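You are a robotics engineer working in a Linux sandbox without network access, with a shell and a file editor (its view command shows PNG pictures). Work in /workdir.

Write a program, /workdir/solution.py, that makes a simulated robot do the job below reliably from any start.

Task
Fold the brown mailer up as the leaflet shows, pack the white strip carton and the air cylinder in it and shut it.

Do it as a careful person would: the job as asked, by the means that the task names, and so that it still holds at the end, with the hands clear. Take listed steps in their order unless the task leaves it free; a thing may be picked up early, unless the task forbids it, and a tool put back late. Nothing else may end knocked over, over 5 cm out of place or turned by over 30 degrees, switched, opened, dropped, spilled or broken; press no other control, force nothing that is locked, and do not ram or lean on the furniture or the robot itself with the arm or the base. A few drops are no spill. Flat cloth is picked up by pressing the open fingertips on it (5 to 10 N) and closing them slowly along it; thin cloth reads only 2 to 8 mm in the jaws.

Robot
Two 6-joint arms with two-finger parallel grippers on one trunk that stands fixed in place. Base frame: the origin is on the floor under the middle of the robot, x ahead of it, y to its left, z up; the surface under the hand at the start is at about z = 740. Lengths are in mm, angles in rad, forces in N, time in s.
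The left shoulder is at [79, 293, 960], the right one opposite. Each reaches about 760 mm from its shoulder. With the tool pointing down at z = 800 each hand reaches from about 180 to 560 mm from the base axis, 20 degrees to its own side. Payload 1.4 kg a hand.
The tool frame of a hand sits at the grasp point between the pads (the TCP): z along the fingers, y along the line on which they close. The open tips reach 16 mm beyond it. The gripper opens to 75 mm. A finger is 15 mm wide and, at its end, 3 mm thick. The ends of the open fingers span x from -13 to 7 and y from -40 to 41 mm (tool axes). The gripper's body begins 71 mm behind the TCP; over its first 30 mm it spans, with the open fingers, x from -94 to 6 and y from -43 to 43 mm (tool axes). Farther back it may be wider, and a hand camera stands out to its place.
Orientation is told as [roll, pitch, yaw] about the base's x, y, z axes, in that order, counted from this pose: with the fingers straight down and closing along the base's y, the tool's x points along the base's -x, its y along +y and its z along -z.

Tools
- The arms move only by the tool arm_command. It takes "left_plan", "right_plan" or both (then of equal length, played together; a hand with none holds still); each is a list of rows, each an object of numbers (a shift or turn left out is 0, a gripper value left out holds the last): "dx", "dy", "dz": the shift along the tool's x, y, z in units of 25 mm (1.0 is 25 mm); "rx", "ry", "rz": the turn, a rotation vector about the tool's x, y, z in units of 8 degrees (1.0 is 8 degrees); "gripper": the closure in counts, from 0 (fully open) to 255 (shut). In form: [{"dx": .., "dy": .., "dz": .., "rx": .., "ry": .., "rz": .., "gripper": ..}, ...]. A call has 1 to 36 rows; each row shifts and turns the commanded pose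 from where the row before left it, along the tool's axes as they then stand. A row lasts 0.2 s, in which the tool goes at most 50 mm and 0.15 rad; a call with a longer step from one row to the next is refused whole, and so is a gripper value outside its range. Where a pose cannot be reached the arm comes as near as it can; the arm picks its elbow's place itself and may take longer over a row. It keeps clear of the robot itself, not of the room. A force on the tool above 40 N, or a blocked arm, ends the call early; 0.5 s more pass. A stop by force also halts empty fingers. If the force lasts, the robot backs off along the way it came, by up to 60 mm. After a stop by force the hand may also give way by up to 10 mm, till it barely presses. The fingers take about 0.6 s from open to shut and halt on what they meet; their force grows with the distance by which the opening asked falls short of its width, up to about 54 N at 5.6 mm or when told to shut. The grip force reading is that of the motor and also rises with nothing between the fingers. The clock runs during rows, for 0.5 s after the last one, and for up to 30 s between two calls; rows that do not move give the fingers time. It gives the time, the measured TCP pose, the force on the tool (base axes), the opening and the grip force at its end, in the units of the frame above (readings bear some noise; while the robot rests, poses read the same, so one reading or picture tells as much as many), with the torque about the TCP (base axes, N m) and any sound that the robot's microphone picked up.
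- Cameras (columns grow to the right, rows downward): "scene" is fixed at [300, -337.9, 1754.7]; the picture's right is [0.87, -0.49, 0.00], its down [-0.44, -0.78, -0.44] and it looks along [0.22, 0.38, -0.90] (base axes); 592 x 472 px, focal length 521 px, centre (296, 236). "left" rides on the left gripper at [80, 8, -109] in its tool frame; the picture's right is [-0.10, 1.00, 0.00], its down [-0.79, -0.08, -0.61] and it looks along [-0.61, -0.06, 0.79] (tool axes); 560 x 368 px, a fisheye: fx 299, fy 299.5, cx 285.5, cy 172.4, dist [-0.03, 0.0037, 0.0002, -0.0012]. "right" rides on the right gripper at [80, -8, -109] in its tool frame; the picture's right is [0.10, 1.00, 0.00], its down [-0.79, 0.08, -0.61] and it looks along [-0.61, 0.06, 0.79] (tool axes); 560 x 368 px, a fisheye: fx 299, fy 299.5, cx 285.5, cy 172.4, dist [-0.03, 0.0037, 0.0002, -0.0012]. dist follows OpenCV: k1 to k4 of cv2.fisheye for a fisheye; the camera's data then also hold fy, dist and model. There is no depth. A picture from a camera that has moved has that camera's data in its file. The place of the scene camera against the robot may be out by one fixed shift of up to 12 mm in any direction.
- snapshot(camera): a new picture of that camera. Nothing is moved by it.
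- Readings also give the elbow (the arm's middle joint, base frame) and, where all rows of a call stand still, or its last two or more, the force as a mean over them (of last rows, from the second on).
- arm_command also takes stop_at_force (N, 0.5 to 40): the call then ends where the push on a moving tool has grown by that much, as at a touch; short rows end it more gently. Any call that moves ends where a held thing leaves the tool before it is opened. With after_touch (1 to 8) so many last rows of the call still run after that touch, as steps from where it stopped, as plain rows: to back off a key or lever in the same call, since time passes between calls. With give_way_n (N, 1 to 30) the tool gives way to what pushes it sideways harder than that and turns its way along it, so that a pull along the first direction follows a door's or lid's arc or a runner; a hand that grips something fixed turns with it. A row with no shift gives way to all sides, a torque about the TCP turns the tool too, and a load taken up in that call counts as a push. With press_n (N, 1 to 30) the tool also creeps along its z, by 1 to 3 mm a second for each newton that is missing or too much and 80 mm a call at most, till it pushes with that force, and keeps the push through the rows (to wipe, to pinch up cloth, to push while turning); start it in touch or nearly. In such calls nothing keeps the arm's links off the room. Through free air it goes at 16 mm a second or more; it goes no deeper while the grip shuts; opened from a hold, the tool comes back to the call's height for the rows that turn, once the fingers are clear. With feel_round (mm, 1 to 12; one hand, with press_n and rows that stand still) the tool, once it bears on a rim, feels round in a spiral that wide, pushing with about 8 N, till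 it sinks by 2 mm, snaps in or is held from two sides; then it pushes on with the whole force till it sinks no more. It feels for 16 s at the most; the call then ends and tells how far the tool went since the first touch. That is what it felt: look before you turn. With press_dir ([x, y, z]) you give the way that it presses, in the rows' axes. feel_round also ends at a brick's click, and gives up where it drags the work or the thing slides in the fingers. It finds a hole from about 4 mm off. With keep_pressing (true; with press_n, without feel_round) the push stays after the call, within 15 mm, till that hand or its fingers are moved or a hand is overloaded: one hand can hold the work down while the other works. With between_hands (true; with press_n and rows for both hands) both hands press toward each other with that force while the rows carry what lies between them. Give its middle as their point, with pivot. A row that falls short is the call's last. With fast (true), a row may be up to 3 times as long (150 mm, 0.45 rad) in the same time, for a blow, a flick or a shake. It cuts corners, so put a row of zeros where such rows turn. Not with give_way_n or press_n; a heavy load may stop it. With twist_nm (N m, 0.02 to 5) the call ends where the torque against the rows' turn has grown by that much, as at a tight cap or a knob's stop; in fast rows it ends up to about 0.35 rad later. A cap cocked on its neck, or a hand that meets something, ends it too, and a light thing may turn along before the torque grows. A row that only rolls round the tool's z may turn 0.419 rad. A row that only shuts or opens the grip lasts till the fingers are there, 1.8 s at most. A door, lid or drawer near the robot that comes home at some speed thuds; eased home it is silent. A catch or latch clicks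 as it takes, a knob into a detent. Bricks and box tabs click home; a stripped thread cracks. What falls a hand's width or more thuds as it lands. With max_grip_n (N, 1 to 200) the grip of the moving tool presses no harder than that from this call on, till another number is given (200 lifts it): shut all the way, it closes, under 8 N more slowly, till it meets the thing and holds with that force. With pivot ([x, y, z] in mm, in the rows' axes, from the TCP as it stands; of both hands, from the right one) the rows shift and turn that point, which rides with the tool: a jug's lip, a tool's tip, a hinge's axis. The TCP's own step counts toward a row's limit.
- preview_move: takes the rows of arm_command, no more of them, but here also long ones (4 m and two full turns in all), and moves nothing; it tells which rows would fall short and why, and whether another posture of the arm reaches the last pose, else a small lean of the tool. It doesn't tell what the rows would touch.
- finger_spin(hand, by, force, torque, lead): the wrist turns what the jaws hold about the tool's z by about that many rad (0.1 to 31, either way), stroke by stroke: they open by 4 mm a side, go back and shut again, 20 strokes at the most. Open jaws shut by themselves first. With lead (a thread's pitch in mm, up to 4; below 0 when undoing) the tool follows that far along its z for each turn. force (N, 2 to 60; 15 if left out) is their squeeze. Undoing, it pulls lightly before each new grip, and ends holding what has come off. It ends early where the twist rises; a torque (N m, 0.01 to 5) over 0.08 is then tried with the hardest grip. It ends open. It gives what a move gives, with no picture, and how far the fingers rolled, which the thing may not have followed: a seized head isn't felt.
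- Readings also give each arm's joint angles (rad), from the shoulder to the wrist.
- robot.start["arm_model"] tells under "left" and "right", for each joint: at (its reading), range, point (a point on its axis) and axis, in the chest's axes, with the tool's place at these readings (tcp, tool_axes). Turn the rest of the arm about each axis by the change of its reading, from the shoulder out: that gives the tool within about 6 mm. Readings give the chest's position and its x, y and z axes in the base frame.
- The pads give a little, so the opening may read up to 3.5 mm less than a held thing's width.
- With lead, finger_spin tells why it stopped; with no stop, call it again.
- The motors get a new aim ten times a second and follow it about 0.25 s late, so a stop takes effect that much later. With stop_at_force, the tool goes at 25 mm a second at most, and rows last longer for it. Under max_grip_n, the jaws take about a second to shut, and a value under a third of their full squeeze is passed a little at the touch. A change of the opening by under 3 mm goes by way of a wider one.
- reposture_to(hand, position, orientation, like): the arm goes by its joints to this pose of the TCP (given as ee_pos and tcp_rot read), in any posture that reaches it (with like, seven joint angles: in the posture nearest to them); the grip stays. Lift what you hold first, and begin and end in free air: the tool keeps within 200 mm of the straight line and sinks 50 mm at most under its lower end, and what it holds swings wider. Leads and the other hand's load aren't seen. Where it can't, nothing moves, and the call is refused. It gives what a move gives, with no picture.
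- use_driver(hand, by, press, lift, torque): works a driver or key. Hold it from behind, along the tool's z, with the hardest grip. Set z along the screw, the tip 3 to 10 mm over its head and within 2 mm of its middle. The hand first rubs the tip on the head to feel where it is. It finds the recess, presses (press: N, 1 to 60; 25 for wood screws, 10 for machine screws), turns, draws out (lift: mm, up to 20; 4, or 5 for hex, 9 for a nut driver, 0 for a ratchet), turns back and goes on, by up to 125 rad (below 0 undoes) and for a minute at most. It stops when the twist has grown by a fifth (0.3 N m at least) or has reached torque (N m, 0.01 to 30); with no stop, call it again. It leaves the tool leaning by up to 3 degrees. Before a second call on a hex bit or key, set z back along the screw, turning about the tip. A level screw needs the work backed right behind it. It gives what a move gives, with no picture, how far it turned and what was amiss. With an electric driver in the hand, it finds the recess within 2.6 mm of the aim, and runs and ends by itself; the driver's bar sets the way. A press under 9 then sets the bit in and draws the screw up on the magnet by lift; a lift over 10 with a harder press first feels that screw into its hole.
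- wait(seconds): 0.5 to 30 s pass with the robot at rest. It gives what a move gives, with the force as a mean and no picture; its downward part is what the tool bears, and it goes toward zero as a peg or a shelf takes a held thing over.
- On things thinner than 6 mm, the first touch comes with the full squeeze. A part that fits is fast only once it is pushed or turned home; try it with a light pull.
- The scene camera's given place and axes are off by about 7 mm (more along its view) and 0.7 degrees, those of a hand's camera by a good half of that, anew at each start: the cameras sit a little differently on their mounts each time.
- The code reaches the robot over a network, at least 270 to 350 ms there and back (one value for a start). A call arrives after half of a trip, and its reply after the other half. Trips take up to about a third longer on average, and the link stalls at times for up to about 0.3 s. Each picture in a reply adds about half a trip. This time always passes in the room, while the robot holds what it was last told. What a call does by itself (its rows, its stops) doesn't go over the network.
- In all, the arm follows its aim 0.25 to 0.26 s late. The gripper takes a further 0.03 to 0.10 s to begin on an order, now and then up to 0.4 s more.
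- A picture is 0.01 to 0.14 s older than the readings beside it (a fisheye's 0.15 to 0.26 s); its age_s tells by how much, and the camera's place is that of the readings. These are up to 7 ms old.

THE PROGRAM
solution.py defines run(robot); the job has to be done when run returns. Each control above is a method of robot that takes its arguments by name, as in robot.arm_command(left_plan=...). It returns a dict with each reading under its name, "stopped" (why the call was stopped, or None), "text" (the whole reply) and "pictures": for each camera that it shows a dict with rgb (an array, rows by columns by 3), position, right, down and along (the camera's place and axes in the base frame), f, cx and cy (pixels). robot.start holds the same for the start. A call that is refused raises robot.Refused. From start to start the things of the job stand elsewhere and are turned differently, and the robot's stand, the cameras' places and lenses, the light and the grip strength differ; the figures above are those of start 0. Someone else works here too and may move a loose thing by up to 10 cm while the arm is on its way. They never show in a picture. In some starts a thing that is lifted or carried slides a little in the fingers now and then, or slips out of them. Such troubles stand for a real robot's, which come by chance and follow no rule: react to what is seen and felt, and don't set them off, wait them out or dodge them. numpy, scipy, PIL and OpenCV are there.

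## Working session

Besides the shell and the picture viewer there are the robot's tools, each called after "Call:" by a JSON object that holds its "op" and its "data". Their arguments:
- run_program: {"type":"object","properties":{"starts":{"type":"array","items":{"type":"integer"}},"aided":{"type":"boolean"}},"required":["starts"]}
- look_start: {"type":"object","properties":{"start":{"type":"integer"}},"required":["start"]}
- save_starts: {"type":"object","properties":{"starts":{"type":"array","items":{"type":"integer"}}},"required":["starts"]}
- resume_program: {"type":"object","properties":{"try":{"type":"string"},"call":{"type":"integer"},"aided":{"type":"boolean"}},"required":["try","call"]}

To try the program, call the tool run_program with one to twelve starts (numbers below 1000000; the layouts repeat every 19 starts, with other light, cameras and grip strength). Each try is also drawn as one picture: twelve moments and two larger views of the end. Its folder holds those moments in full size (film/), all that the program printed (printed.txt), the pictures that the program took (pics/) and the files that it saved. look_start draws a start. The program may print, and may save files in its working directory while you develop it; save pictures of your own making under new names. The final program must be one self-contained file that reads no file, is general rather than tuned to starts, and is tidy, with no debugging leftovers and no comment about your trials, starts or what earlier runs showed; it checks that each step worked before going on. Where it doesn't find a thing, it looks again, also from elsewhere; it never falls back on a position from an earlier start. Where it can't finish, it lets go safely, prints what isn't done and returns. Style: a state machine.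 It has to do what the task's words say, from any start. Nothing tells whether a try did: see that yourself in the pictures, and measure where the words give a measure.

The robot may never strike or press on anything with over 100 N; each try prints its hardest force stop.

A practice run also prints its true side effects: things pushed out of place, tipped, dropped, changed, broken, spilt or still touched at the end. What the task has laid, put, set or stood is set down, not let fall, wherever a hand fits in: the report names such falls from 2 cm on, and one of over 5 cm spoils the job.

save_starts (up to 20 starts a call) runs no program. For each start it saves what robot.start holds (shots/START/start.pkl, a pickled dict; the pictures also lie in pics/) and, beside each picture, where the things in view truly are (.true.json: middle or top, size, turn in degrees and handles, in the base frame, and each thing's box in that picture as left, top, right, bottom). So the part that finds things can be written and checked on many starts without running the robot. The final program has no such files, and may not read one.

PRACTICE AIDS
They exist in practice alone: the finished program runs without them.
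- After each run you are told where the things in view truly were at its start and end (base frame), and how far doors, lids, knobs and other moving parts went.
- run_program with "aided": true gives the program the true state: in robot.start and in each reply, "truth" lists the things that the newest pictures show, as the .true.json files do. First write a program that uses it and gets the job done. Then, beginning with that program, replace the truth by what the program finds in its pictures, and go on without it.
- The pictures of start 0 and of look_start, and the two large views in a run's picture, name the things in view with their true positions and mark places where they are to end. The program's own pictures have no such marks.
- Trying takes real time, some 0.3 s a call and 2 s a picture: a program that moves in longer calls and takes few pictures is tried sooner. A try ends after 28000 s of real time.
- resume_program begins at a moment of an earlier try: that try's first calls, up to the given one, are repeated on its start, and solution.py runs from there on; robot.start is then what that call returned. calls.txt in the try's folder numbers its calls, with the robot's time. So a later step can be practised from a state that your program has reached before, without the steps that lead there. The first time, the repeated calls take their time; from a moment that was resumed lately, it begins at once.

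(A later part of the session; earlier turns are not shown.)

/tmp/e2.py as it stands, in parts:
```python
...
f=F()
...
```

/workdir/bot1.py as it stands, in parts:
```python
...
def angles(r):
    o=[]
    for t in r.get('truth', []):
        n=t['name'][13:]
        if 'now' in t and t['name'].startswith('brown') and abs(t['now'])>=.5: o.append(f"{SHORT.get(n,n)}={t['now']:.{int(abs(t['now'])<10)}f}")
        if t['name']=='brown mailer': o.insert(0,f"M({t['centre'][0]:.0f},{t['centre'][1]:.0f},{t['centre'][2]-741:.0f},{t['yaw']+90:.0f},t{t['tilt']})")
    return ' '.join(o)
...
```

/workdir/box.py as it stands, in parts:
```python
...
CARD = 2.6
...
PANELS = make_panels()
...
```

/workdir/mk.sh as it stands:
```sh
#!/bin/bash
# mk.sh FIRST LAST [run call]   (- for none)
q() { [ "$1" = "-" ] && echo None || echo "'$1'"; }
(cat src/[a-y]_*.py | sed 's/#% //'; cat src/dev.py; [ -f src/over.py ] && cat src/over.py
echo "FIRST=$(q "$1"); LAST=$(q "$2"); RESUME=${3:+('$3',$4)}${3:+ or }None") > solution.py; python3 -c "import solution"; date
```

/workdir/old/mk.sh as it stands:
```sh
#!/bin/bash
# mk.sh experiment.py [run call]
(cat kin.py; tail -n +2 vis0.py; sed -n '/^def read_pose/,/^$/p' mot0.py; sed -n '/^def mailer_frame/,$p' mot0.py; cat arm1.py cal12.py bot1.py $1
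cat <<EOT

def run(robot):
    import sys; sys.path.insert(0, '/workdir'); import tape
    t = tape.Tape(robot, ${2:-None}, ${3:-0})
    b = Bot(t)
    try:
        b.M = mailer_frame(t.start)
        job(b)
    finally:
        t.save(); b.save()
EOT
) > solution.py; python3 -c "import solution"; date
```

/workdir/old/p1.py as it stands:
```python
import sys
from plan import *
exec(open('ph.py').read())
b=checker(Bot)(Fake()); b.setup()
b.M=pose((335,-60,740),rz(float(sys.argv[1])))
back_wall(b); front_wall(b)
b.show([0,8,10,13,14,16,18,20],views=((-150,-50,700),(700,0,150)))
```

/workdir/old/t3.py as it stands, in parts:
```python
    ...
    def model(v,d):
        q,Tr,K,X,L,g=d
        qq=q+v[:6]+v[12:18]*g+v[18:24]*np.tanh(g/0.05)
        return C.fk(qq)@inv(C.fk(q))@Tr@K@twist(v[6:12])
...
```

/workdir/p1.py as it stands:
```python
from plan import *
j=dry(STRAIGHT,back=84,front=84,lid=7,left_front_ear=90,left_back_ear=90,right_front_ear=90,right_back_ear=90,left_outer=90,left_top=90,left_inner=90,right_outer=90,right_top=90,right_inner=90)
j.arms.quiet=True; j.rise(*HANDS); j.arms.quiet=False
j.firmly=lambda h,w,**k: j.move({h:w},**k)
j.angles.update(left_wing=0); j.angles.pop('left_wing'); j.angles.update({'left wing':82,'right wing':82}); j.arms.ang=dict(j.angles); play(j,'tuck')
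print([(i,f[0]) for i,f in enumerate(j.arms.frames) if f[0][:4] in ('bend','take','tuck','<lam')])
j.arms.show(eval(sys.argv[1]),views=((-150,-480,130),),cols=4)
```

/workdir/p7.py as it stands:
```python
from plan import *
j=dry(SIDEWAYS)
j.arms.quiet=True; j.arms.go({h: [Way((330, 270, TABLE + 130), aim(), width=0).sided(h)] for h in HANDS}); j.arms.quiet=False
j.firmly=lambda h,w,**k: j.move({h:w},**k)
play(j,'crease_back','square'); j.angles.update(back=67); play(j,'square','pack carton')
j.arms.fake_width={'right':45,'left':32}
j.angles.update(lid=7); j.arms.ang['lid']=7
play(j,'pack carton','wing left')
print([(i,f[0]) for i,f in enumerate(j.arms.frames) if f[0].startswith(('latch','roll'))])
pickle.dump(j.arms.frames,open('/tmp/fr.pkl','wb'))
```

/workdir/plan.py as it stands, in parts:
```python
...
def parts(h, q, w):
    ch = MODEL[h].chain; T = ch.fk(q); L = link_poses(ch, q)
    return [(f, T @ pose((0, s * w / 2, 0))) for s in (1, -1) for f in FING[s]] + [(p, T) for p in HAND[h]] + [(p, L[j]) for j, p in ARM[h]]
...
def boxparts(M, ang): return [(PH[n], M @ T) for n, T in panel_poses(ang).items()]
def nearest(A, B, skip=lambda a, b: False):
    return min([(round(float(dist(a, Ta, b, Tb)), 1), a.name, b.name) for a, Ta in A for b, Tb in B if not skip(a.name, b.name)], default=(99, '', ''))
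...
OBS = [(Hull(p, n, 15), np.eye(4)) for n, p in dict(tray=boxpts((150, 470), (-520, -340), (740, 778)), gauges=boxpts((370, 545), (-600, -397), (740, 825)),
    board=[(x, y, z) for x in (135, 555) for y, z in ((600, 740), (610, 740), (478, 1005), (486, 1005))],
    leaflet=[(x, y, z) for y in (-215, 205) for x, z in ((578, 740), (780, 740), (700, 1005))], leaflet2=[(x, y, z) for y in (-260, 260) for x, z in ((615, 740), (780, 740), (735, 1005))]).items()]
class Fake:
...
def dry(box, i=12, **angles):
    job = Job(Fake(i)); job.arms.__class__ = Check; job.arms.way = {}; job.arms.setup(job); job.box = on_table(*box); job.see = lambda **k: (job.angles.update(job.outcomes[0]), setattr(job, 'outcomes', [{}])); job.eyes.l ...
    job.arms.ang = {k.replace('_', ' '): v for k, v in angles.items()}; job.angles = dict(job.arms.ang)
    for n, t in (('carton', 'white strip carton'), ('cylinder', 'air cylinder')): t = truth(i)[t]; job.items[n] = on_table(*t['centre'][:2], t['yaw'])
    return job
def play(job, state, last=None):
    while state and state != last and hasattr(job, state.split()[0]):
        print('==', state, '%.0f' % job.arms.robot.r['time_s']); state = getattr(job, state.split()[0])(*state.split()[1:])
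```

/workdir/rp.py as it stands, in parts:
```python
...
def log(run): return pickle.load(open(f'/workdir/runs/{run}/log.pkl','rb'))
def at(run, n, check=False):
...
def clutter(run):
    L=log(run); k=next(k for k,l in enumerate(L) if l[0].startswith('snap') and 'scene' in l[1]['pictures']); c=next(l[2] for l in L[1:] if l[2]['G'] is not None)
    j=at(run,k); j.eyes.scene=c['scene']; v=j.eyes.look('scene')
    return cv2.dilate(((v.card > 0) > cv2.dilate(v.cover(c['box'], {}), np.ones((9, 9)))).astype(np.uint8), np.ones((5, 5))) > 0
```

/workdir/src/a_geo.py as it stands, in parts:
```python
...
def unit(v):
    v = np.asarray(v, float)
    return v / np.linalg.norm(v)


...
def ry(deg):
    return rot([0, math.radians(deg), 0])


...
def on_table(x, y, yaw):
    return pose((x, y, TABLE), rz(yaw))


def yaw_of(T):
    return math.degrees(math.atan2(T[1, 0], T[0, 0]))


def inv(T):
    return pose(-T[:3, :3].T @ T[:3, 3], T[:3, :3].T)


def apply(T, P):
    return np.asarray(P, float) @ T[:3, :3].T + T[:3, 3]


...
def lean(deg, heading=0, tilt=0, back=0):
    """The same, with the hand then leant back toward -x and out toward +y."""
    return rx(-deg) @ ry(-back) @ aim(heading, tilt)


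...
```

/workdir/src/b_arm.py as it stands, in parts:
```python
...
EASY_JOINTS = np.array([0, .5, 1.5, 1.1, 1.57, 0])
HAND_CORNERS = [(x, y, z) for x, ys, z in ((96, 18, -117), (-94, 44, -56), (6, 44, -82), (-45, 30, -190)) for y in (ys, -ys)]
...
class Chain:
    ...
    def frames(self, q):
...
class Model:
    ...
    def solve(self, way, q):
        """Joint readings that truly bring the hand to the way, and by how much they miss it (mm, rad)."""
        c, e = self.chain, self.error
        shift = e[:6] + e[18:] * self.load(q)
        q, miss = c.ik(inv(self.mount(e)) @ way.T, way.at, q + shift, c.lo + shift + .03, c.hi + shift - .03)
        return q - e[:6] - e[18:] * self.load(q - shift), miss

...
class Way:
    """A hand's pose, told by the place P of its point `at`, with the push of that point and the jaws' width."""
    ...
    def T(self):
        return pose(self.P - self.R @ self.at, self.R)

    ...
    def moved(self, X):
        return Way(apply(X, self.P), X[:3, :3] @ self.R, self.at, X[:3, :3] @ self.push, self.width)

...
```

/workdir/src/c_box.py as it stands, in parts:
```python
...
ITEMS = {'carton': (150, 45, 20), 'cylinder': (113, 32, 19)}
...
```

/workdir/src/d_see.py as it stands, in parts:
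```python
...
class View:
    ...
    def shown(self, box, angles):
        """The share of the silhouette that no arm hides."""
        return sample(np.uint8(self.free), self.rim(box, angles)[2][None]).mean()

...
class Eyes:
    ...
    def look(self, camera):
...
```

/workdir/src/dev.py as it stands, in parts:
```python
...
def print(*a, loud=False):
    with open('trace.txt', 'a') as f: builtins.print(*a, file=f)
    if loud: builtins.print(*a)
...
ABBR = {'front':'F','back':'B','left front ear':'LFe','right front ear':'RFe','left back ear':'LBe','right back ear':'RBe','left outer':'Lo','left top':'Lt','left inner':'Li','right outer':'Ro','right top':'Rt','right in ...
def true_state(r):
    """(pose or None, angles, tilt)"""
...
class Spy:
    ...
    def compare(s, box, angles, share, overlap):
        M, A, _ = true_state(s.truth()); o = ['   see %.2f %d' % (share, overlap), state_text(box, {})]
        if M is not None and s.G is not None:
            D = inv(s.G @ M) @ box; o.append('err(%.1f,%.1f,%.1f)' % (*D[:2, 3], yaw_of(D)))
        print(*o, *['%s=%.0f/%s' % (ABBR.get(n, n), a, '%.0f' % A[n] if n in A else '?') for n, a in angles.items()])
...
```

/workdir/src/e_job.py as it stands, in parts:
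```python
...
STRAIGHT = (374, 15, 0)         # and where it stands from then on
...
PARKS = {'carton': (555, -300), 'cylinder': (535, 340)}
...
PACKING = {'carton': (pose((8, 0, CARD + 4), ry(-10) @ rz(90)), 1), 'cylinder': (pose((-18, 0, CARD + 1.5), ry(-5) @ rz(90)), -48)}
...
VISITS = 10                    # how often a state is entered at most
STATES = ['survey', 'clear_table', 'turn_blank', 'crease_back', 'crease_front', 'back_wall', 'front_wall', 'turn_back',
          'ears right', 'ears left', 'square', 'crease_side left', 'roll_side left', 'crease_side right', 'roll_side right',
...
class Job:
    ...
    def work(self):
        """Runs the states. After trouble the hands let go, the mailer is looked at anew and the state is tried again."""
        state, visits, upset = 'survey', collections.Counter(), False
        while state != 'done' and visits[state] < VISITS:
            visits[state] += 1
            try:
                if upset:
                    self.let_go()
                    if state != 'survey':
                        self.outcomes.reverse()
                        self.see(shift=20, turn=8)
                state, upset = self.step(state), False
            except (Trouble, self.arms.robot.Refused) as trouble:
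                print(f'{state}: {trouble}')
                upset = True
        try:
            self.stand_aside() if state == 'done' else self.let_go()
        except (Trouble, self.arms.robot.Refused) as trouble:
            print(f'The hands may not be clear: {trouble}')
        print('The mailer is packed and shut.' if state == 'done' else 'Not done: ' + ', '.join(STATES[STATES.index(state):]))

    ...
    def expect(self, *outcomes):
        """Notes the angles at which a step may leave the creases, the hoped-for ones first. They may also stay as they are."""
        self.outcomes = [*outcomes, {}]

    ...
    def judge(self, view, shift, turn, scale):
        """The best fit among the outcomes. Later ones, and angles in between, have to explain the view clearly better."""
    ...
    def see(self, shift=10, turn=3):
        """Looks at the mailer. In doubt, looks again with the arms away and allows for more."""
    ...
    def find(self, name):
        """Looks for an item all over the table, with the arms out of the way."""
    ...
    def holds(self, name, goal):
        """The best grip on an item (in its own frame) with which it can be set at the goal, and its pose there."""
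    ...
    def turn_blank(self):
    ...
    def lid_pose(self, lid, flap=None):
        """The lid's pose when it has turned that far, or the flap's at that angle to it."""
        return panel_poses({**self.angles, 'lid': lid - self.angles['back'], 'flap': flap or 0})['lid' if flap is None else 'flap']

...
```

View /workdir/pics/m.png

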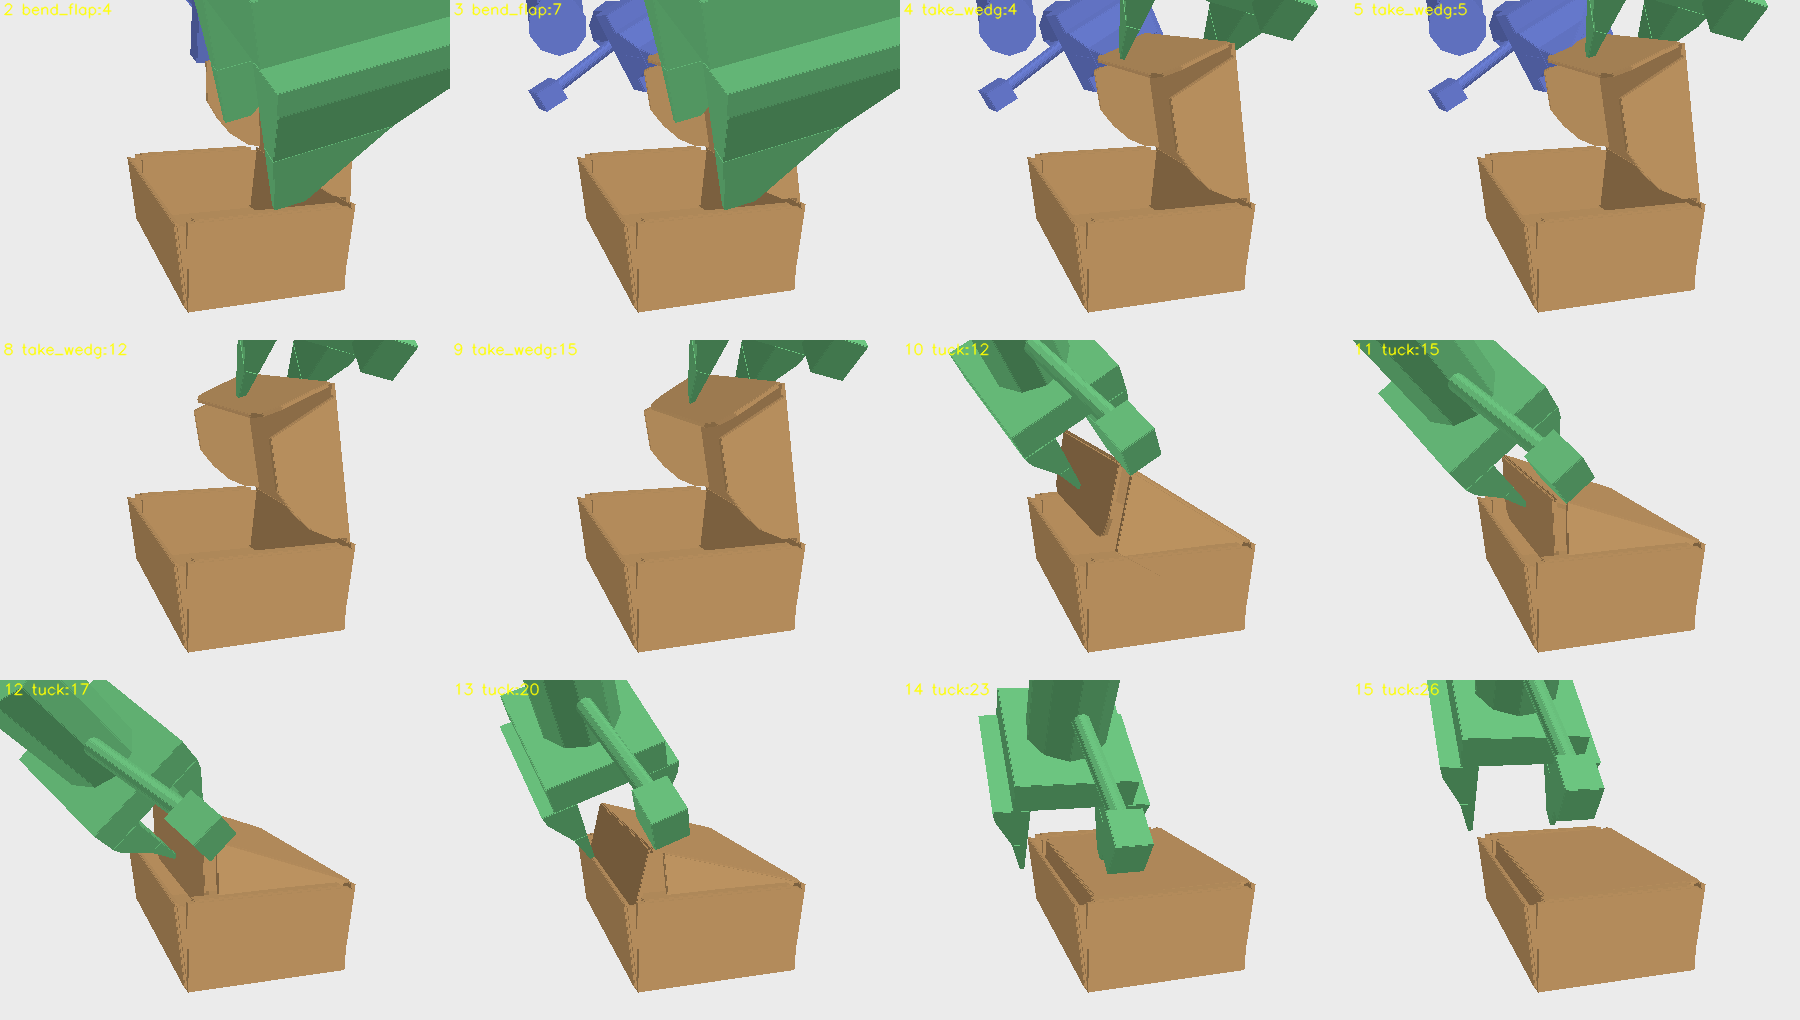

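```bash
cd /workdir && grep -n "def flap" -A22 old/src_057/e_job.py | head -40; cat > p9.py <<'E'
from plan import *
j=dry(STRAIGHT,back=86,front=83,lid=7,left_wing=83,right_wing=83,left_outer=90,left_top=79,left_inner=100,right_outer=90,right_top=79,right_inner=100)
m=j.arms.model['left']
for bx in ((365,15),(374,15),(400,15),(374,40),(374,-10)):
  j.box=on_table(*bx,0)
  for L in (55,65,75,85,95):
    o=[]
    for lid,flap in ((93,0),(101,55),(101,92),(101,110),(112,110)):
        way = Way((277, 73, CARD / 2), ry(90) @ lean(L, 90), width=0).moved(j.lid_pose(lid, flap)).moved(j.box)
        q,miss=m.solve(way,EASY_JOINTS); sp=np.minimum(q-m.chain.lo,m.chain.hi-q)
        A=parts('left',q,3); B=boxparts(j.box,{**j.angles,'lid':lid-86,'flap':flap})
        d=nearest([x for x in A if not x[0].name.startswith('tip')],B)
        o.append('q%d %.2f m%2.0f d%3.0f x%3.0f'%(sp.argmin()+1,sp.min(),np.degrees(miss[1]),d[0],apply(way.T,HAND_CORNERS)[:,0].min()))
    print(bx,L,' | '.join(o))
E
python3 p9.py
```

```text
796:    def flap(self):
797-        """Takes the tuck flap by its left end and bends it square. The lid gives a little with it."""
798-        lid, start = self.lid, self.angles.get('flap', 0)
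799-        if start > 30:
800-            return 'tuck'
801-        def grip(more, flap, push=0, out=0, width=0):
802-            way = Way((277, 73 + out, CARD / 2), ry(90) @ lean(75, 90), width=width).moved(self.lid_pose(lid + more, flap))
803-            return way.but(push=-push * self.lid_pose(lid + more)[:3, 0])
804-        near = Way((15, 200, 225), lean(40, 80, 15), width=40)
805-        self.ready()
806-        self.doubt('lid', 'flap', by=10)
807-        self.move({'left': [near, grip(0, start, 0, 50, 40), grip(0, start, 0, 0, 40)]}, step=25, rest=1)
808-        self.move({'left': [grip(0, start)]}, rest=1)
809-        self.check_pinch('left')
810-        #@ flap=90, lid=self.angles.get('lid', 0) + 7
811-        self.move({'left': [grip(0, start, 4)] + [grip(7, flap, 4.5) for flap in (16, 35, 55, 75, 92) if flap > start]}, step=7, turn=.08, retries=6)
812-        #% self.arms.robot.snapshot(camera='scene')
813-        self.arms.wait(7)
814-        #@ flap=50, lid=self.angles.get('lid', 0)
815-        self.move({'left': [grip(4, 72, 2), grip(1, 52)]}, step=12, retries=6)
816-        self.move({'left': [grip(1, 52, width=20)]}, rest=1)
817-        self.move({'left': [grip(1, 52, 0, 50, 20), near]}, step=20)
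818-        self.review({'flap': 50}, {'flap': start})
(365, 15) 55 q6 0.31 m 0 d 16 x373 | q3 0.31 m 0 d 16 x221 | q4 0.03 m13 d 15 x212 | q4 0.03 m22 d  5 x230 | q4 0.03 m28 d  6 x228
(365, 15) 65 q6 0.31 m 0 d 18 x374 | q6 0.41 m 0 d 18 x232 | q4 0.03 m 9 d 12 x224 | q4 0.03 m15 d  4 x240 | q4 0.03 m20 d  6 x237
(365, 15) 75 q6 0.24 m 0 d 18 x375 | q5 0.30 m 0 d 17 x246 | q4 0.03 m 5 d 10 x240 | q4 0.03 m 9 d  5 x254 | q4 0.03 m12 d  6 x249
(365, 15) 85 q6 0.03 m 1 d 15 x376 | q5 0.13 m 0 d 13 x265 | q4 0.03 m 1 d  8 x259 | q4 0.03 m 3 d  6 x271 | q4 0.03 m 4 d  6 x264
(365, 15) 95 q5 0.03 m10 d 14 x376 | q5 0.03 m 6 d 10 x286 | q5 0.03 m 2 d  8 x282 | q5 0.03 m 1 d  7 x291 | q5 0.03 m 0 d  7 x281
(374, 15) 55 q6 0.31 m 0 d 16 x382 | q3 0.35 m 0 d 16 x230 | q4 0.03 m13 d 15 x221 | q4 0.03 m21 d  4 x239 | q4 0.03 m27 d  5 x237
(374, 15) 65 q6 0.31 m 0 d 18 x383 | q6 0.41 m 0 d 18 x241 | q4 0.03 m 8 d 12 x233 | q4 0.03 m15 d  4 x249 | q4 0.03 m19 d  6 x246
(374, 15) 75 q5 0.24 m 0 d 18 x384 | q5 0.30 m 0 d 17 x255 | q4 0.03 m 4 d 10 x249 | q4 0.03 m 8 d  5 x263 | q4 0.03 m11 d  6 x258
(374, 15) 85 q6 0.03 m 1 d 15 x385 | q5 0.13 m 0 d 13 x274 | q4 0.03 m 1 d  8 x268 | q4 0.03 m 2 d  5 x280 | q4 0.03 m 4 d  6 x273
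(374, 15) 95 q5 0.03 m10 d 14 x385 | q5 0.03 m 6 d  8 x295 | q5 0.03 m 3 d  8 x291 | q5 0.03 m 1 d  7 x300 | q5 0.03 m 0 d  7 x290
(400, 15) 55 q6 0.33 m 0 d 16 x408 | q6 0.41 m 0 d 16 x256 | q4 0.03 m11 d 15 x247 | q4 0.03 m20 d  4 x265 | q4 0.03 m26 d  5 x263
(400, 15) 65 q6 0.32 m 0 d 18 x409 | q6 0.41 m 0 d 18 x267 | q4 0.03 m 7 d 12 x259 | q4 0.03 m14 d  4 x275 | q4 0.03 m18 d  6 x272
(400, 15) 75 q5 0.24 m 0 d 18 x410 | q5 0.29 m 0 d 17 x281 | q4 0.03 m 3 d  9 x275 | q4 0.03 m 8 d  5 x289 | q4 0.03 m11 d  5 x284
(400, 15) 85 q6 0.03 m 1 d 15 x411 | q5 0.12 m 0 d 13 x300 | q4 0.03 m 1 d  8 x294 | q4 0.03 m 2 d  5 x306 | q4 0.03 m 3 d  6 x299
(400, 15) 95 q6 0.03 m 8 d 13 x411 | q5 0.03 m 6 d  8 x321 | q5 0.03 m 3 d  8 x317 | q5 0.03 m 1 d  7 x326 | q5 0.03 m 0 d  7 x316
(374, 40) 55 q6 0.43 m 0 d 16 x382 | q3 0.35 m 0 d 16 x230 | q4 0.03 m12 d 15 x221 | q4 0.03 m21 d  4 x239 | q4 0.03 m27 d  5 x237
(374, 40) 65 q5 0.40 m 0 d 18 x383 | q5 0.41 m 0 d 18 x241 | q4 0.03 m 8 d 12 x233 | q4 0.03 m15 d  4 x249 | q4 0.03 m19 d  6 x246
(374, 40) 75 q5 0.23 m 0 d 18 x384 | q5 0.23 m 0 d 17 x255 | q4 0.03 m 4 d 10 x249 | q4 0.03 m 8 d  5 x263 | q4 0.03 m11 d  6 x258
(374, 40) 85 q5 0.05 m 0 d 14 x385 | q5 0.06 m 0 d 13 x274 | q4 0.03 m 1 d  8 x268 | q4 0.03 m 3 d  5 x280 | q4 0.03 m 4 d  6 x273
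(374, 40) 95 q5 0.03 m 8 d 13 x385 | q5 0.03 m 5 d 10 x295 | q5 0.03 m 2 d  8 x291 | q4 0.03 m 0 d  7 x300 | q5 0.04 m 0 d  7 x290
(374, -10) 55 q6 0.20 m 0 d 16 x382 | q6 0.36 m 0 d 16 x230 | q4 0.03 m13 d 15 x221 | q4 0.03 m21 d  5 x239 | q4 0.03 m27 d  5 x237
(374, -10) 65 q6 0.16 m 0 d 18 x383 | q6 0.36 m 0 d 18 x241 | q4 0.03 m 9 d 12 x233 | q4 0.03 m15 d  4 x249 | q4 0.03 m19 d  6 x246
(374, -10) 75 q6 0.03 m 0 d 18 x384 | q6 0.33 m 0 d 17 x255 | q4 0.03 m 5 d 10 x249 | q4 0.03 m 8 d  5 x263 | q4 0.03 m12 d  6 x258
(374, -10) 85 q6 0.03 m 4 d 16 x385 | q5 0.20 m 0 d 13 x274 | q4 0.03 m 1 d  8 x268 | q4 0.03 m 2 d  5 x280 | q4 0.03 m 4 d  6 x273
(374, -10) 95 q6 0.03 m10 d 14 x385 | q6 0.03 m 3 d  9 x295 | q5 0.04 m 0 d  7 x291 | q5 0.06 m 0 d  7 x300 | q5 0.08 m 0 d  7 x290
```

```bash
cd /workdir && sed -i 's/ry(90) @ lean(75, 90)/ry(90) @ lean(82, 90)/' src/e_job.py && python3 p1.py '[2]'; (time python3 p7.py) 2>&1 | cut -c1-170 | head -90
```

```text
== tuck 4
 1   9.2 bend_flap:3  l-q6=0.04 l-jump=0.53
 2  10.5 bend_flap:4  l-q6=0.04
 3  17.4 bend_flap:7  l-box=4(finger+/left wing) MISS left (0, 4) l-q4=0.03
 4  21.9 take_wedg:4  l-box=4(finger+/left wing)
 5  26.2 take_wedg:5  l-box=4(finger+/left wing)
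 6  27.9 take_wedg:10 l-box=4(finger+/left wing)
 7  29.6 take_wedg:11 l-box=4(finger+/left wing) MISS left (0, 4) l-q4=0.03
 8  34.5 take_wedg:12 MISS left (0, 4) l-q5=0.03 l-jump=0.46
== tuck 70
[(1, 'bend_flap:3'), (2, 'bend_flap:4'), (3, 'bend_flap:7'), (4, 'take_wedg:4'), (5, 'take_wedg:5'), (6, 'take_wedg:10'), (7, 'take_wedg:11'), (8, 'take_wedg:12'), (9, 'take_wedg:15'), (10, 'tuck:12'), (11, 'tuck:15'), (12, 'tuck:17'), (13, 'tuck:20'), (14, 'tuck:23'), (15, 'tuck:26')]
== crease_back 2
14  37.9 crease_ba:8  l-q4=0.20
15  40.4 crease_ba:11 l-q4=0.20
== crease_front 40
27  67.0 pin_from_:6  r-box=-2(body/front)
== back_wall 67
28  70.1 back_wall:9  r-box=-2(body/front) l-jump=0.37
29  74.6 back_wall:11 r-box=-2(body/front)
30  85.9 back_wall:14 r-box=-2(body/front)
== back_wall 86
== front_wall 86
31  91.6 front_wal:10 r-box=2(body/front) r-obs=8(yawmotor/gauges) cam-cam=163(left)
32  94.3 front_wal:11 r-obs=8(yawmotor/gauges)
33  96.4 front_wal:13 r-obs=12(yawmotor/gauges)
34 100.9 front_wal:15 hands=19(body/finger+) l-box=6(finger-/front) cam-cam=182(right)
35 112.2 front_wal:18 hands=23(body/finger+)
36 118.3 front_wal:19 cam-cam=160(left)
== front_wall 118
== turn_back 118
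37 121.0 slide:4      cam-cam=162(left)
38 122.3 slide:5      cam-cam=162(left)
39 125.6 slide:8      cam-cam=162(left)
40 126.9 slide:10     cam-cam=162(left)
41 131.0 slide:11     cam-cam=162(left)
== turn_back 131
42 135.5 slide:4      cam-cam=162(left)
43 136.8 slide:5      cam-cam=162(left)
44 140.1 slide:8      cam-cam=162(left)
45 141.4 slide:10     cam-cam=162(left)
46 145.5 slide:11     cam-cam=162(left)
== turn_back 146
== ears right 146
47 148.2 rise:7       cam-cam=162(left)
49 153.2 hold:4       cam-cam=184(left)
50 156.5 front_ear:3  cam-cam=183(right)
51 159.2 front_ear:5  cam-cam=184(left)
52 161.7 front_ear:7  r-box=2(finger+/right front ear) cam-cam=184(left)
53 171.6 front_ear:10 cam-cam=184(left)
54 174.1 back_ear:3   r-obs=16(body/leaflet) cam-cam=184(left) r-jump=0.31
55 176.6 back_ear:5   cam-cam=184(left)
56 179.3 back_ear:7   r-box=-2(body/right wing) cam-cam=184(left)
57 189.2 back_ear:10  cam-cam=184(left)
== ears right 193
== ears left 193
61 201.0 front_ear:3  cam-cam=181(left)
63 206.2 front_ear:7  l-box=-0(finger-/left front ear)
64 216.1 front_ear:10 l-box=4(finger-/left front ear)
65 218.6 back_ear:3   l-tab=5(body) l-obs=18(body/leaflet) l-q4=0.13 l-jump=0.31
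67 223.8 back_ear:7   l-box=-4(body/left wing)
68 233.7 back_ear:10  l-box=4(body/left wing) l-jump=0.30
== ears left 237
== square 237
72 245.9 square:10    l-box=1(finger-/left wing) l-obs=12(body/leaflet) MISS left (0, 3) l-q4=0.03
73 248.6 square:12    l-box=2(finger-/left wing) l-obs=18(finger+/leaflet) r-box=1(yawmotor/flap) l-q4=0.10
74 250.9 square:14    r-box=3(body/lid) MISS left (0, 1) l-q4=0.03
75 255.2 square:17    l-bar=21(cam/bar) cam-cam=179(left) l-q4=0.03
78 263.3 rise:7       cam-cam=183(left)
== square 263
== crease_side left 263
84 277.9 take_edge:22 l-q4=0.16
85 280.4 take_edge:24 l-q4=0.16
86 282.3 take_edge:25 l-obs=18(wrist/board)
94 303.7 crease_si:19 l-box=-1(finger-/left inner)
95 310.2 crease_si:22 l-box=6(finger-/left inner)
== crease_side left 315
== roll_side left 315
103 332.2 <lambda>:0   l-box=3(finger+/left front ear)
104 333.3 roll_side:25 l-box=3(finger+/left outer)
105 336.8 rise:7       l-box=3(finger+/left outer)
106 338.1 latch:5      l-box=1(finger+/left outer)
107 340.4 latch:6      l-box=-5(body/left top)
108 342.3 latch:9      l-box=-8(body/left top)
109 344.2 latch:9      l-box=-7(body/left top)
110 346.1 latch:9      l-box=-6(body/left top) cam-cam=183(left)
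111 348.0 latch:9      l-box=-6(body/left top) cam-cam=165(left)
112 349.7 latch:9      l-box=-6(body/left top) cam-cam=165(left)
113 351.4 latch:9      l-box=-6(body/left top) cam-cam=165(left)
114 353.1 latch:9      l-box=-6(body/left top) cam-cam=165(left)
115 354.8 latch:9      l-box=-6(body/left top) cam-cam=165(left)
116 356.5 latch:9      l-box=-6(body/left top) cam-cam=165(left)
117 358.2 latch:9      l-box=-6(body/left top) cam-cam=165(left)
118 359.9 latch:9      l-box=-6(body/left top) cam-cam=165(left)
119 361.6 latch:9      l-box=-6(body/left top) cam-cam=165(left)
120 363.3 latch:9      l-box=-6(body/left top) cam-cam=165(left)
121 365.0 latch:9      l-box=-6(body/left top) cam-cam=165(left)
122 366.7 latch:9      l-box=-6(body/left top) cam-cam=165(left)
123 368.4 latch:9      l-box=-6(body/left top) cam-cam=165(left)
124 370.7 latch:14     l-box=-5(body/left top) cam-cam=176(left)
Traceback (most recent call last):
  File "/workdir/p7.py", line 5, in <module>
```

```bash
cd /workdir && cat q3.py st.py; ls runs | grep 057
```

```text
from rp import *
run='057_start19'
L=log(run); k=[k for k,l in enumerate(L) if l[0].startswith('snap') and 'scene' in l[1]['pictures'] and l[2]['G'] is not None][0]
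j0=at(run,k); j0.overview=lambda: j0.eyes.look('scene'); j0.eyes.clutter=clutter(run)
for n in ITEMS: j0.find(n)
j=at(run,42); a=j.arms; h='right'; j.eyes.wide=j0.eyes.wide
j.items={'carton':on_table(627.8,-295.3,-52)}
goal=on_table(585,-300,25)
g,T=j.holds('carton',goal); print(g.P,g.R.round(2),yaw_of(T))
here=g.moved(j.items['carton']).shifted(z=35); way=g.moved(T).shifted(z=35); m=a.model[h]
q=a.q[h]
for s in np.linspace(0,1,8): q,miss=m.solve(here.toward(way,s),q); print(np.round(q,2).tolist(),np.round(miss,2).tolist())
"""true angles at the first look after each state"""
import pickle,glob,re,sys,collections,solution as S,numpy as np
out=collections.defaultdict(list)
for d in sorted(sum((glob.glob(f'runs/{p}*') for p in sys.argv[1:]),[])):
    try: L=pickle.load(open(d+'/log.pkl','rb'))
    except Exception: continue
    T=open(d+'/trace.txt').read()
    marks=[(int(m[1]),m[2]) for m in re.finditer(r'^== (\d+) (.*?) t=',T,re.M)]
    tr=min([int(m[1]) for m in re.finditer(r'^TROUBLE (\d+)',T,re.M) if int(m[1])>150]+[9999])
    A={}; done=set()
    for n,(t,r,i) in enumerate(L):
        A.update(S.true_state(r)[1])
        if t.startswith('snap') and 'see:' in t and n<tr:
            st=[s for k,s in marks if k<n][-1]; prev=t
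            # angles as read at the next calls
            B=dict(A)
            for t2,r2,_ in L[n+1:n+5][::-1]:
                if 'see:' not in t2: B.update({k:v for k,v in S.true_state(r2)[1].items()})
            B.update(S.true_state(r)[1])
            out[st].append((B,n,d))
for st,rows in out.items():
    names=[n for n in S.PANELS if any(abs(b.get(n,0))>3 for b,_,_ in rows)]
    print(st,len(rows),*['%s=%.0f[%.0f,%.0f]'%(S.ABBR.get(n,n),np.median(v),*np.percentile(v,[7,93])) for n in names for v in [[b.get(n,0) for b,_,_ in rows]]])
057_start19
057_start22
057_start25
057_start27
057_start28
057_start29
057_start30
057_start32
057_start34
057_start35
057_start36
057_start37
```

```bash
cd /workdir && sed -i 's/ry(90) @ lean(82, 90)/ry(90) @ lean(78, 90)/' src/e_job.py && cat > s1.py <<'E'
"""replays see() on logged pictures"""
from rp import *
def outs(st,j):
    n,*h=st.split(); h=h[0] if h else ''; names=[f'{h} {p}' for p in ('outer','top','inner')]
    if n=='crease_front': j.angles.update(back=26,lid=7,tilt=0); return [{'front':14,'back':25}]
    if n=='back_wall': return [{'back':81,'tilt':0}]
    if n=='front_wall': return [{'front':82}]
    if n=='turn_back': j.angles['back']=min(j.angles['back'],77); return []
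    if n=='ears': return [{f'{h} front ear':87,f'{h} back ear':82,'back':65,'front':72}]
    if n=='square': return [{'back':81,'front':82}]
    if n=='crease_side': return [dict(zip(names,(20,0,61))),dict(zip(names,(20,0,5)))]
    if n=='roll_side': return [{**dict(zip(names, (90, 79, 100))), **dict.fromkeys((f'{h} front ear', f'{h} back ear'), 90), 'back': 84, 'front': 84}, dict(zip(names, (52, 37, 73)))]
    if n=='wing': return [{f'{h} wing':83,'back':86,'front':83}]
    if n=='flap': return [{'flap':50}]
    if n=='tuck':
        t=lambda l:l-j.angles['back']
        return [{'lid': t(181), 'flap': 84, 'left wing': 89, 'right wing': 89}, {'lid': t(160), 'flap': 22}, {'lid': t(110), 'flap': 58}]
    return []
for run in sys.argv[1:]:
    L=log(run); T=open(f'runs/{run}/trace.txt').read(); cl=clutter(run)
    marks=[(int(m[1]),m[2]) for m in re.finditer(r'^== (\d+) (.*?) t=',T,re.M)]
    ang={}; A={}; last=-9; print('#',run)
    for n,(t,r,i) in enumerate(L):
        A.update(SOL.true_state(r)[1])
        if not (t.startswith('snap') and 'see:' in t): continue
        st=[s for k,s in marks if k<n][-1]
        if st in('turn_blank','survey','clear_table') or L[n-1][0].startswith('snap') and 'see:' in L[n-1][0]: continue
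        if any(x[0].split()[-1].startswith(('overview','stand_asi')) for x in L[n-2:n]) and last>n-12: continue
        last=n
        j=at(run,n); j.eyes.clutter=cl; j.angles=dict(ang); j.expect(*outs(st,j)); view=j.eyes.look('scene')
        fits=[]; f0=j.fit
        j.fit=lambda *a: (fits.append(f0(*a)),fits[-1])[1]
        t0=__import__('time').time(); f=j.judge(view,10,3,1); dt=__import__('time').time()-t0
        ang=f.angles; M=SOL.true_state(r)[0]; e=''
        if M is not None: D=inv(i['G']@M)@f.box; e='err(%.1f,%.1f,%.1f)'%(*D[:2,3],yaw_of(D))
        B=dict(A)
        for _,r2,_ in L[n+1:n+4][::-1]: B.update(SOL.true_state(r2)[1])
        B.update(SOL.true_state(r)[1])
        bad=['%s=%.0f/%.0f'%(SOL.ABBR.get(k,k),ang.get(k,0),B.get(k,0)) for k in PANELS if abs(ang.get(k,0)-B.get(k,0))>6]
        print(n,st,'sh%.2f'%view.shown(j.box,ang),'pick',[x is f for x in fits].index(True),[int(x.overlap-fits[0].overlap) for x in fits[1:]],'%.2f'%f.share,e,*bad,'%.1fs'%dt)
E
(python3 s1.py 057_start35 > /tmp/s35.txt 2>&1 &  python3 s1.py 057_start36 > /tmp/s36.txt 2>&1; wait); cat /tmp/s35.txt /tmp/s36.txt | cut -c1-150
```

```text
# 057_start35
95 crease_front sh0.84 pick 0 [8, -5] 0.98 err(-1.0,-0.6,0.0) 3.1s
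100 back_wall sh0.75 pick 0 [-2749, -2] 0.77 err(1.1,-1.2,-0.5) 2.9s
113 back_wall sh0.73 pick 0 [0, -14] 0.80 err(1.0,-2.1,-0.6) 3.0s
121 front_wall sh1.00 pick 0 [-2108, -4] 0.82 err(0.6,-5.7,-0.0) 2.7s
129 turn_back sh0.84 pick 0 [] 0.95 err(-0.7,-0.8,-0.2) 1.3s
135 turn_back sh0.61 pick 0 [] 0.95 err(0.2,-1.2,-0.1) 1.0s
152 ears right sh0.77 pick 0 [-396, 8] 0.90 err(0.6,-1.3,-0.5) 3.3s
168 ears left sh0.78 pick 0 [-396, -2] 0.93 err(-0.3,-2.1,-0.5) LBe=82/91 2.8s
180 square sh0.79 pick 0 [-205, 3] 0.90 err(-1.6,-1.6,0.4) LBe=82/91 3.4s
212 crease_side left sh0.85 pick 0 [-246, -259, 4] 0.88 err(-1.0,-1.2,-0.6) LBe=82/91 4.5s
246 roll_side left sh0.89 pick 0 [-822, -1591, -16] 1.02 err(-0.3,-0.6,-0.2) 5.5s
270 crease_side right sh0.94 pick 0 [-87, -150, 3] 0.97 err(-1.1,-0.5,0.2) 4.7s
303 roll_side right sh1.00 pick 0 [-854, -1491, -1] 0.84 err(-0.5,-1.0,-0.5) 5.0s
324 pack carton sh1.00 pick 0 [] 0.84 err(0.0,-0.8,-0.4) 1.1s
341 pack cylinder sh1.00 pick 0 [] 0.77 err(-0.7,-1.0,-0.5) 1.5s
356 wing left sh1.00 pick 0 [-202, 2] 0.84 err(-0.5,-1.5,-0.5) 3.8s
371 wing right sh1.00 pick 0 [-210, -12] 0.74 err(-0.4,-2.2,-0.5) 3.6s
383 flap sh1.00 pick 0 [6, 2] 0.75 err(-0.4,-1.7,-0.0) 3.4s
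407 tuck sh1.00 pick 0 [-1043, -19, -13, 1] 0.93 err(0.4,-0.3,-0.5) Rt=79/86 Ri=100/93 7.6s
431 tuck sh1.00 pick 0 [-883, -23, 0, -13] 0.84 err(-0.6,0.4,0.0) Rt=79/86 Ri=100/94 8.3s
456 tuck sh1.00 pick 0 [-837, -33, 0, -6] 0.85 err(-1.4,1.5,-0.5) Rt=79/86 Ri=100/94 8.4s
484 tuck sh1.00 pick 0 [-1184, 3, 0, 10] 0.83 err(-1.4,1.7,0.5) Rt=79/86 Ri=100/94 7.4s
# 057_start36
89 crease_front sh0.84 pick 0 [6, -8] 0.94 err(-0.3,0.4,0.3) 3.5s
94 back_wall sh0.78 pick 0 [-3605, -10] 1.00 err(0.3,0.7,0.5) 2.8s
102 front_wall sh1.00 pick 0 [-2544, 0] 0.89 err(0.1,0.4,0.4) 2.9s
110 turn_back sh0.81 pick 0 [] 0.92 err(-0.5,1.5,0.4) 1.2s
116 turn_back sh0.66 pick 0 [] 0.91 err(-1.4,0.4,0.5) 1.3s
133 ears right sh0.80 pick 0 [-488, -9] 0.91 err(-1.0,0.5,0.2) 3.6s
149 ears left sh0.80 pick 0 [-511, -17] 0.92 err(-1.1,1.0,0.2) 2.7s
161 square sh0.81 pick 0 [-165, -6] 0.94 err(-1.8,1.5,0.1) 3.4s
193 crease_side left sh0.86 pick 0 [-288, -362, -1] 0.94 err(-2.0,1.0,0.6) 4.5s
229 roll_side left sh0.91 pick 0 [-1090, -2004, 20] 0.94 err(-0.7,2.6,-0.2) 5.1s
261 crease_side right sh0.96 pick 0 [-150, -239, 2] 0.95 err(-1.4,3.1,0.6) 5.2s
300 roll_side right sh1.00 pick 0 [-952, -1960, -18] 0.90 err(-0.6,1.5,0.4) 5.7s
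308 pack carton sh1.00 pick 0 [] 0.90 err(-0.9,1.9,0.6) 1.4s
329 pack carton sh1.00 pick 0 [] 0.92 err(-0.9,2.0,0.7) 1.5s
346 pack cylinder sh1.00 pick 0 [] 0.97 err(-1.4,1.3,0.0) 1.8s
361 wing left sh1.00 pick 0 [-292, -7] 0.96 err(-1.3,2.0,-0.1) 4.4s
376 wing right sh1.00 pick 0 [-206, -1] 0.89 err(-1.3,1.7,-0.1) 3.3s
388 flap sh1.00 pick 0 [-20, -2] 0.87 err(-1.7,1.6,0.1) 4.4s
412 tuck sh1.00 pick 1 [462, 143, 333, 520] 0.88 err(-3.0,1.6,-0.1) lid=74/63 7.9s
436 tuck sh1.00 pick 0 [-46, -5, -46, 22] 0.82 err(-6.2,-0.8,-0.1) lid=95/79 flap=84/4 8.8s
461 tuck sh1.00 pick 0 [-33, -4, 0, -64] 0.81 err(-7.8,-1.3,0.2) lid=95/61 flap=84/11 7.3s
485 tuck sh1.00 pick 1 [768, 110, 0, 806] 0.90 err(-2.8,0.5,0.3) flap=22/13 5.9s
509 tuck sh1.00 pick 1 [459, 83, 459, 494] 0.88 err(-3.1,0.7,0.1) flap=22/14 6.6s
533 tuck sh1.00 pick 1 [532, 79, 532, 600] 0.92 err(-3.8,0.9,0.2) lid=74/64 flap=22/13 7.7s
557 tuck sh1.00 pick 4 [15, -113, 15, 114] 0.91 err(-2.2,1.2,0.6) lid=82/74 flap=75/15 6.2s
581 tuck sh1.00 pick 0 [-224, -2, -282, 0] 0.89 err(-2.8,2.0,0.3) lid=95/77 flap=84/-1 10.6s
606 tuck sh1.00 pick 0 [-61, 3, 0, 4] 0.85 err(-5.9,4.0,0.1) lid=95/74 flap=84/6 6.5s
630 tuck sh1.00 pick 0 [-91, -7, 0, -1] 0.85 err(-4.5,4.0,0.4) lid=95/61 flap=84/6 7.3s
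```

```bash
cd /workdir && cat > q4.py <<'E'
"""dry run of clear_table and turn_blank from a logged survey"""
from rp import *
for run in sys.argv[1:]:
    L=log(run); k=[k for k,l in enumerate(L) if l[0].startswith('snap') and 'scene' in l[1]['pictures'] and l[2]['G'] is not None][0]
    j=at(run,k,True); j.eyes.clutter=clutter(run); v=j.eyes.look('scene'); j.overview=lambda: v
    for n in ITEMS: j.find(n)
    print('#',run,j.box[:2,3],round(yaw_of(j.box)),{n:(T[:2,3].round().tolist(),round(yaw_of(T))) for n,T in j.items.items()})
    j.find=lambda n: None; j.look_at=lambda name,*a,**k: j.items[name]; j.arms.fake_width={'right':45,'left':32}; j.see=lambda **k: None
    j.arms.obs=[o for o in OBS if o[0].name in ('board','leaflet','leaflet2')]
    f0=j.fetch
    def fetch(n):
        f0(n); print('  fetch',n); T=j.items[n]; T[:2,3]+=60*unit(np.subtract(PARKS[n],(70,0))-T[:2,3])
    j.fetch=fetch
    j.arms.quiet=True; m0=j.arms.missed
    def missed(h,miss):
        if miss[0]>3 or miss[1]>.1: print('  miss',h,np.round(miss,2).tolist(),j.arms.frames[-1][0] if j.arms.frames else '')
    j.arms.missed=missed
    try:
        play(j,'clear_table','turn_blank'); print('  ->',{n:(T[:2,3].round().tolist(),round(yaw_of(T))) for n,T in j.items.items()})
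        n=0
        while j.turn_blank()=='turn_blank' and n<10: n+=1
        print('  drags',n,'t=%.0f'%j.arms.robot.r['time_s'])
        j.angles.update({'left outer':90}); j.box=on_table(*STRAIGHT)
        for n in ITEMS: print('  ',n,j.holds(n,j.box@PACKING[n][0])[0] is not None)
    except Trouble as t: print('  TROUBLE',t)
E
(python3 q4.py 057_start{19,29,32,22,25,27} > /tmp/a.txt 2>&1 &  python3 q4.py 057_start{28,30,34,35,36,37} > /tmp/b.txt 2>&1; wait); cat /tmp/a.txt /tmp/b.txt | grep -v '^==' | cut -c1-150
```

```text
# 057_start19 [432.3   4.4] -27 {'carton': ([628.0, -295.0], -52), 'cylinder': ([554.0, 361.0], -73)}
  -> {'carton': ([585.0, -300.0], 25), 'cylinder': ([554.0, 361.0], -73)}
  drags 3 t=132
   carton True
   cylinder True
# 057_start29 [ 415.5 -205.2] 18 {'carton': ([608.0, -376.0], 15), 'cylinder': ([568.0, 233.0], 120)}
  -> {'carton': ([630.0, -390.0], 50), 'cylinder': ([580.0, 310.0], -50)}
  drags 3 t=146
   carton True
   cylinder True
# 057_start32 [239.6  -0.3] 6 {'carton': ([486.0, -276.0], -21), 'cylinder': ([225.0, 333.0], -95)}
  -> {'carton': ([555.0, -315.0], 25), 'cylinder': ([225.0, 333.0], -95)}
  drags 3 t=130
   carton True
   cylinder False
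# 057_start22 [313.1 158.3] -28 {'carton': ([483.0, -214.0], -77), 'cylinder': ([254.0, 367.0], -18)}
  fetch cylinder
  fetch cylinder
  fetch cylinder
  -> {'carton': ([555.0, -315.0], 25), 'cylinder': ([550.0, 370.0], 0)}
  drags 3 t=180
   carton True
   cylinder True
# 057_start25 [295.6 120. ] 33 {'carton': ([421.0, -248.0], -133), 'cylinder': ([410.0, 326.0], 115)}
  -> {'carton': ([540.0, -315.0], 25), 'cylinder': ([550.0, 370.0], -25)}
  drags 2 t=137
   carton True
   cylinder True
# 057_start27 [381.7 -58.3] 6 {'carton': ([681.0, -247.0], -177), 'cylinder': ([614.0, 232.0], 60)}
  fetch cylinder
  -> {'carton': ([681.0, -247.0], -177), 'cylinder': ([535.0, 340.0], -25)}
  drags 3 t=140
   carton True
   cylinder True
# 057_start28 [430.1  12.2] 29 {'carton': ([571.0, -220.0], 112), 'cylinder': ([504.0, 392.0], 144)}
  -> {'carton': ([585.0, -300.0], 25), 'cylinder': ([504.0, 392.0], 144)}
  drags 2 t=122
   carton True
   cylinder True
# 057_start30 [433.7 -57.2] -30 {'carton': ([457.0, -414.0], 128), 'cylinder': ([459.0, 250.0], 15)}
  -> {'carton': ([457.0, -414.0], 128), 'cylinder': ([580.0, 310.0], -50)}
  drags 3 t=133
   carton True
   cylinder True
# 057_start34 [394.1  75.3] 31 {'carton': ([488.0, -314.0], 63), 'cylinder': ([448.0, 305.0], 66)}
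  -> {'carton': ([555.0, -315.0], 25), 'cylinder': ([565.0, 355.0], 0)}
  drags 2 t=138
   carton True
   cylinder True
# 057_start35 [349.7 -24.9] 17 {'carton': ([547.0, -310.0], -123), 'cylinder': ([510.0, 352.0], 158)}
  -> {'carton': ([555.0, -315.0], 25), 'cylinder': ([510.0, 352.0], 158)}
  drags 2 t=120
   carton True
   cylinder True
# 057_start36 [297.2 -81.9] 35 {'carton': ([447.0, -399.0], 137), 'cylinder': ([360.0, 287.0], -47)}
  -> {'carton': ([447.0, -399.0], 137), 'cylinder': ([535.0, 340.0], -25)}
  drags 2 t=119
   carton True
   cylinder True
# 057_start37 [389.6  30.4] -19 {'carton': ([609.0, -348.0], -3), 'cylinder': ([385.0, 274.0], -82)}
  -> {'carton': ([609.0, -348.0], -3), 'cylinder': ([565.0, 325.0], -25)}
  drags 3 t=132
   carton True
   cylinder True
```

```bash
cd /workdir && ./mk.sh - - && cp -r src old/src_058 && rm -rf runs/0[0-4]*/pics runs/05[0-5]*/pics; df -h /workdir | tail -1
```

```text
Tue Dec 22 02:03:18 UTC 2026
/dev/vda        252G  5.3G   76G   7% /
```

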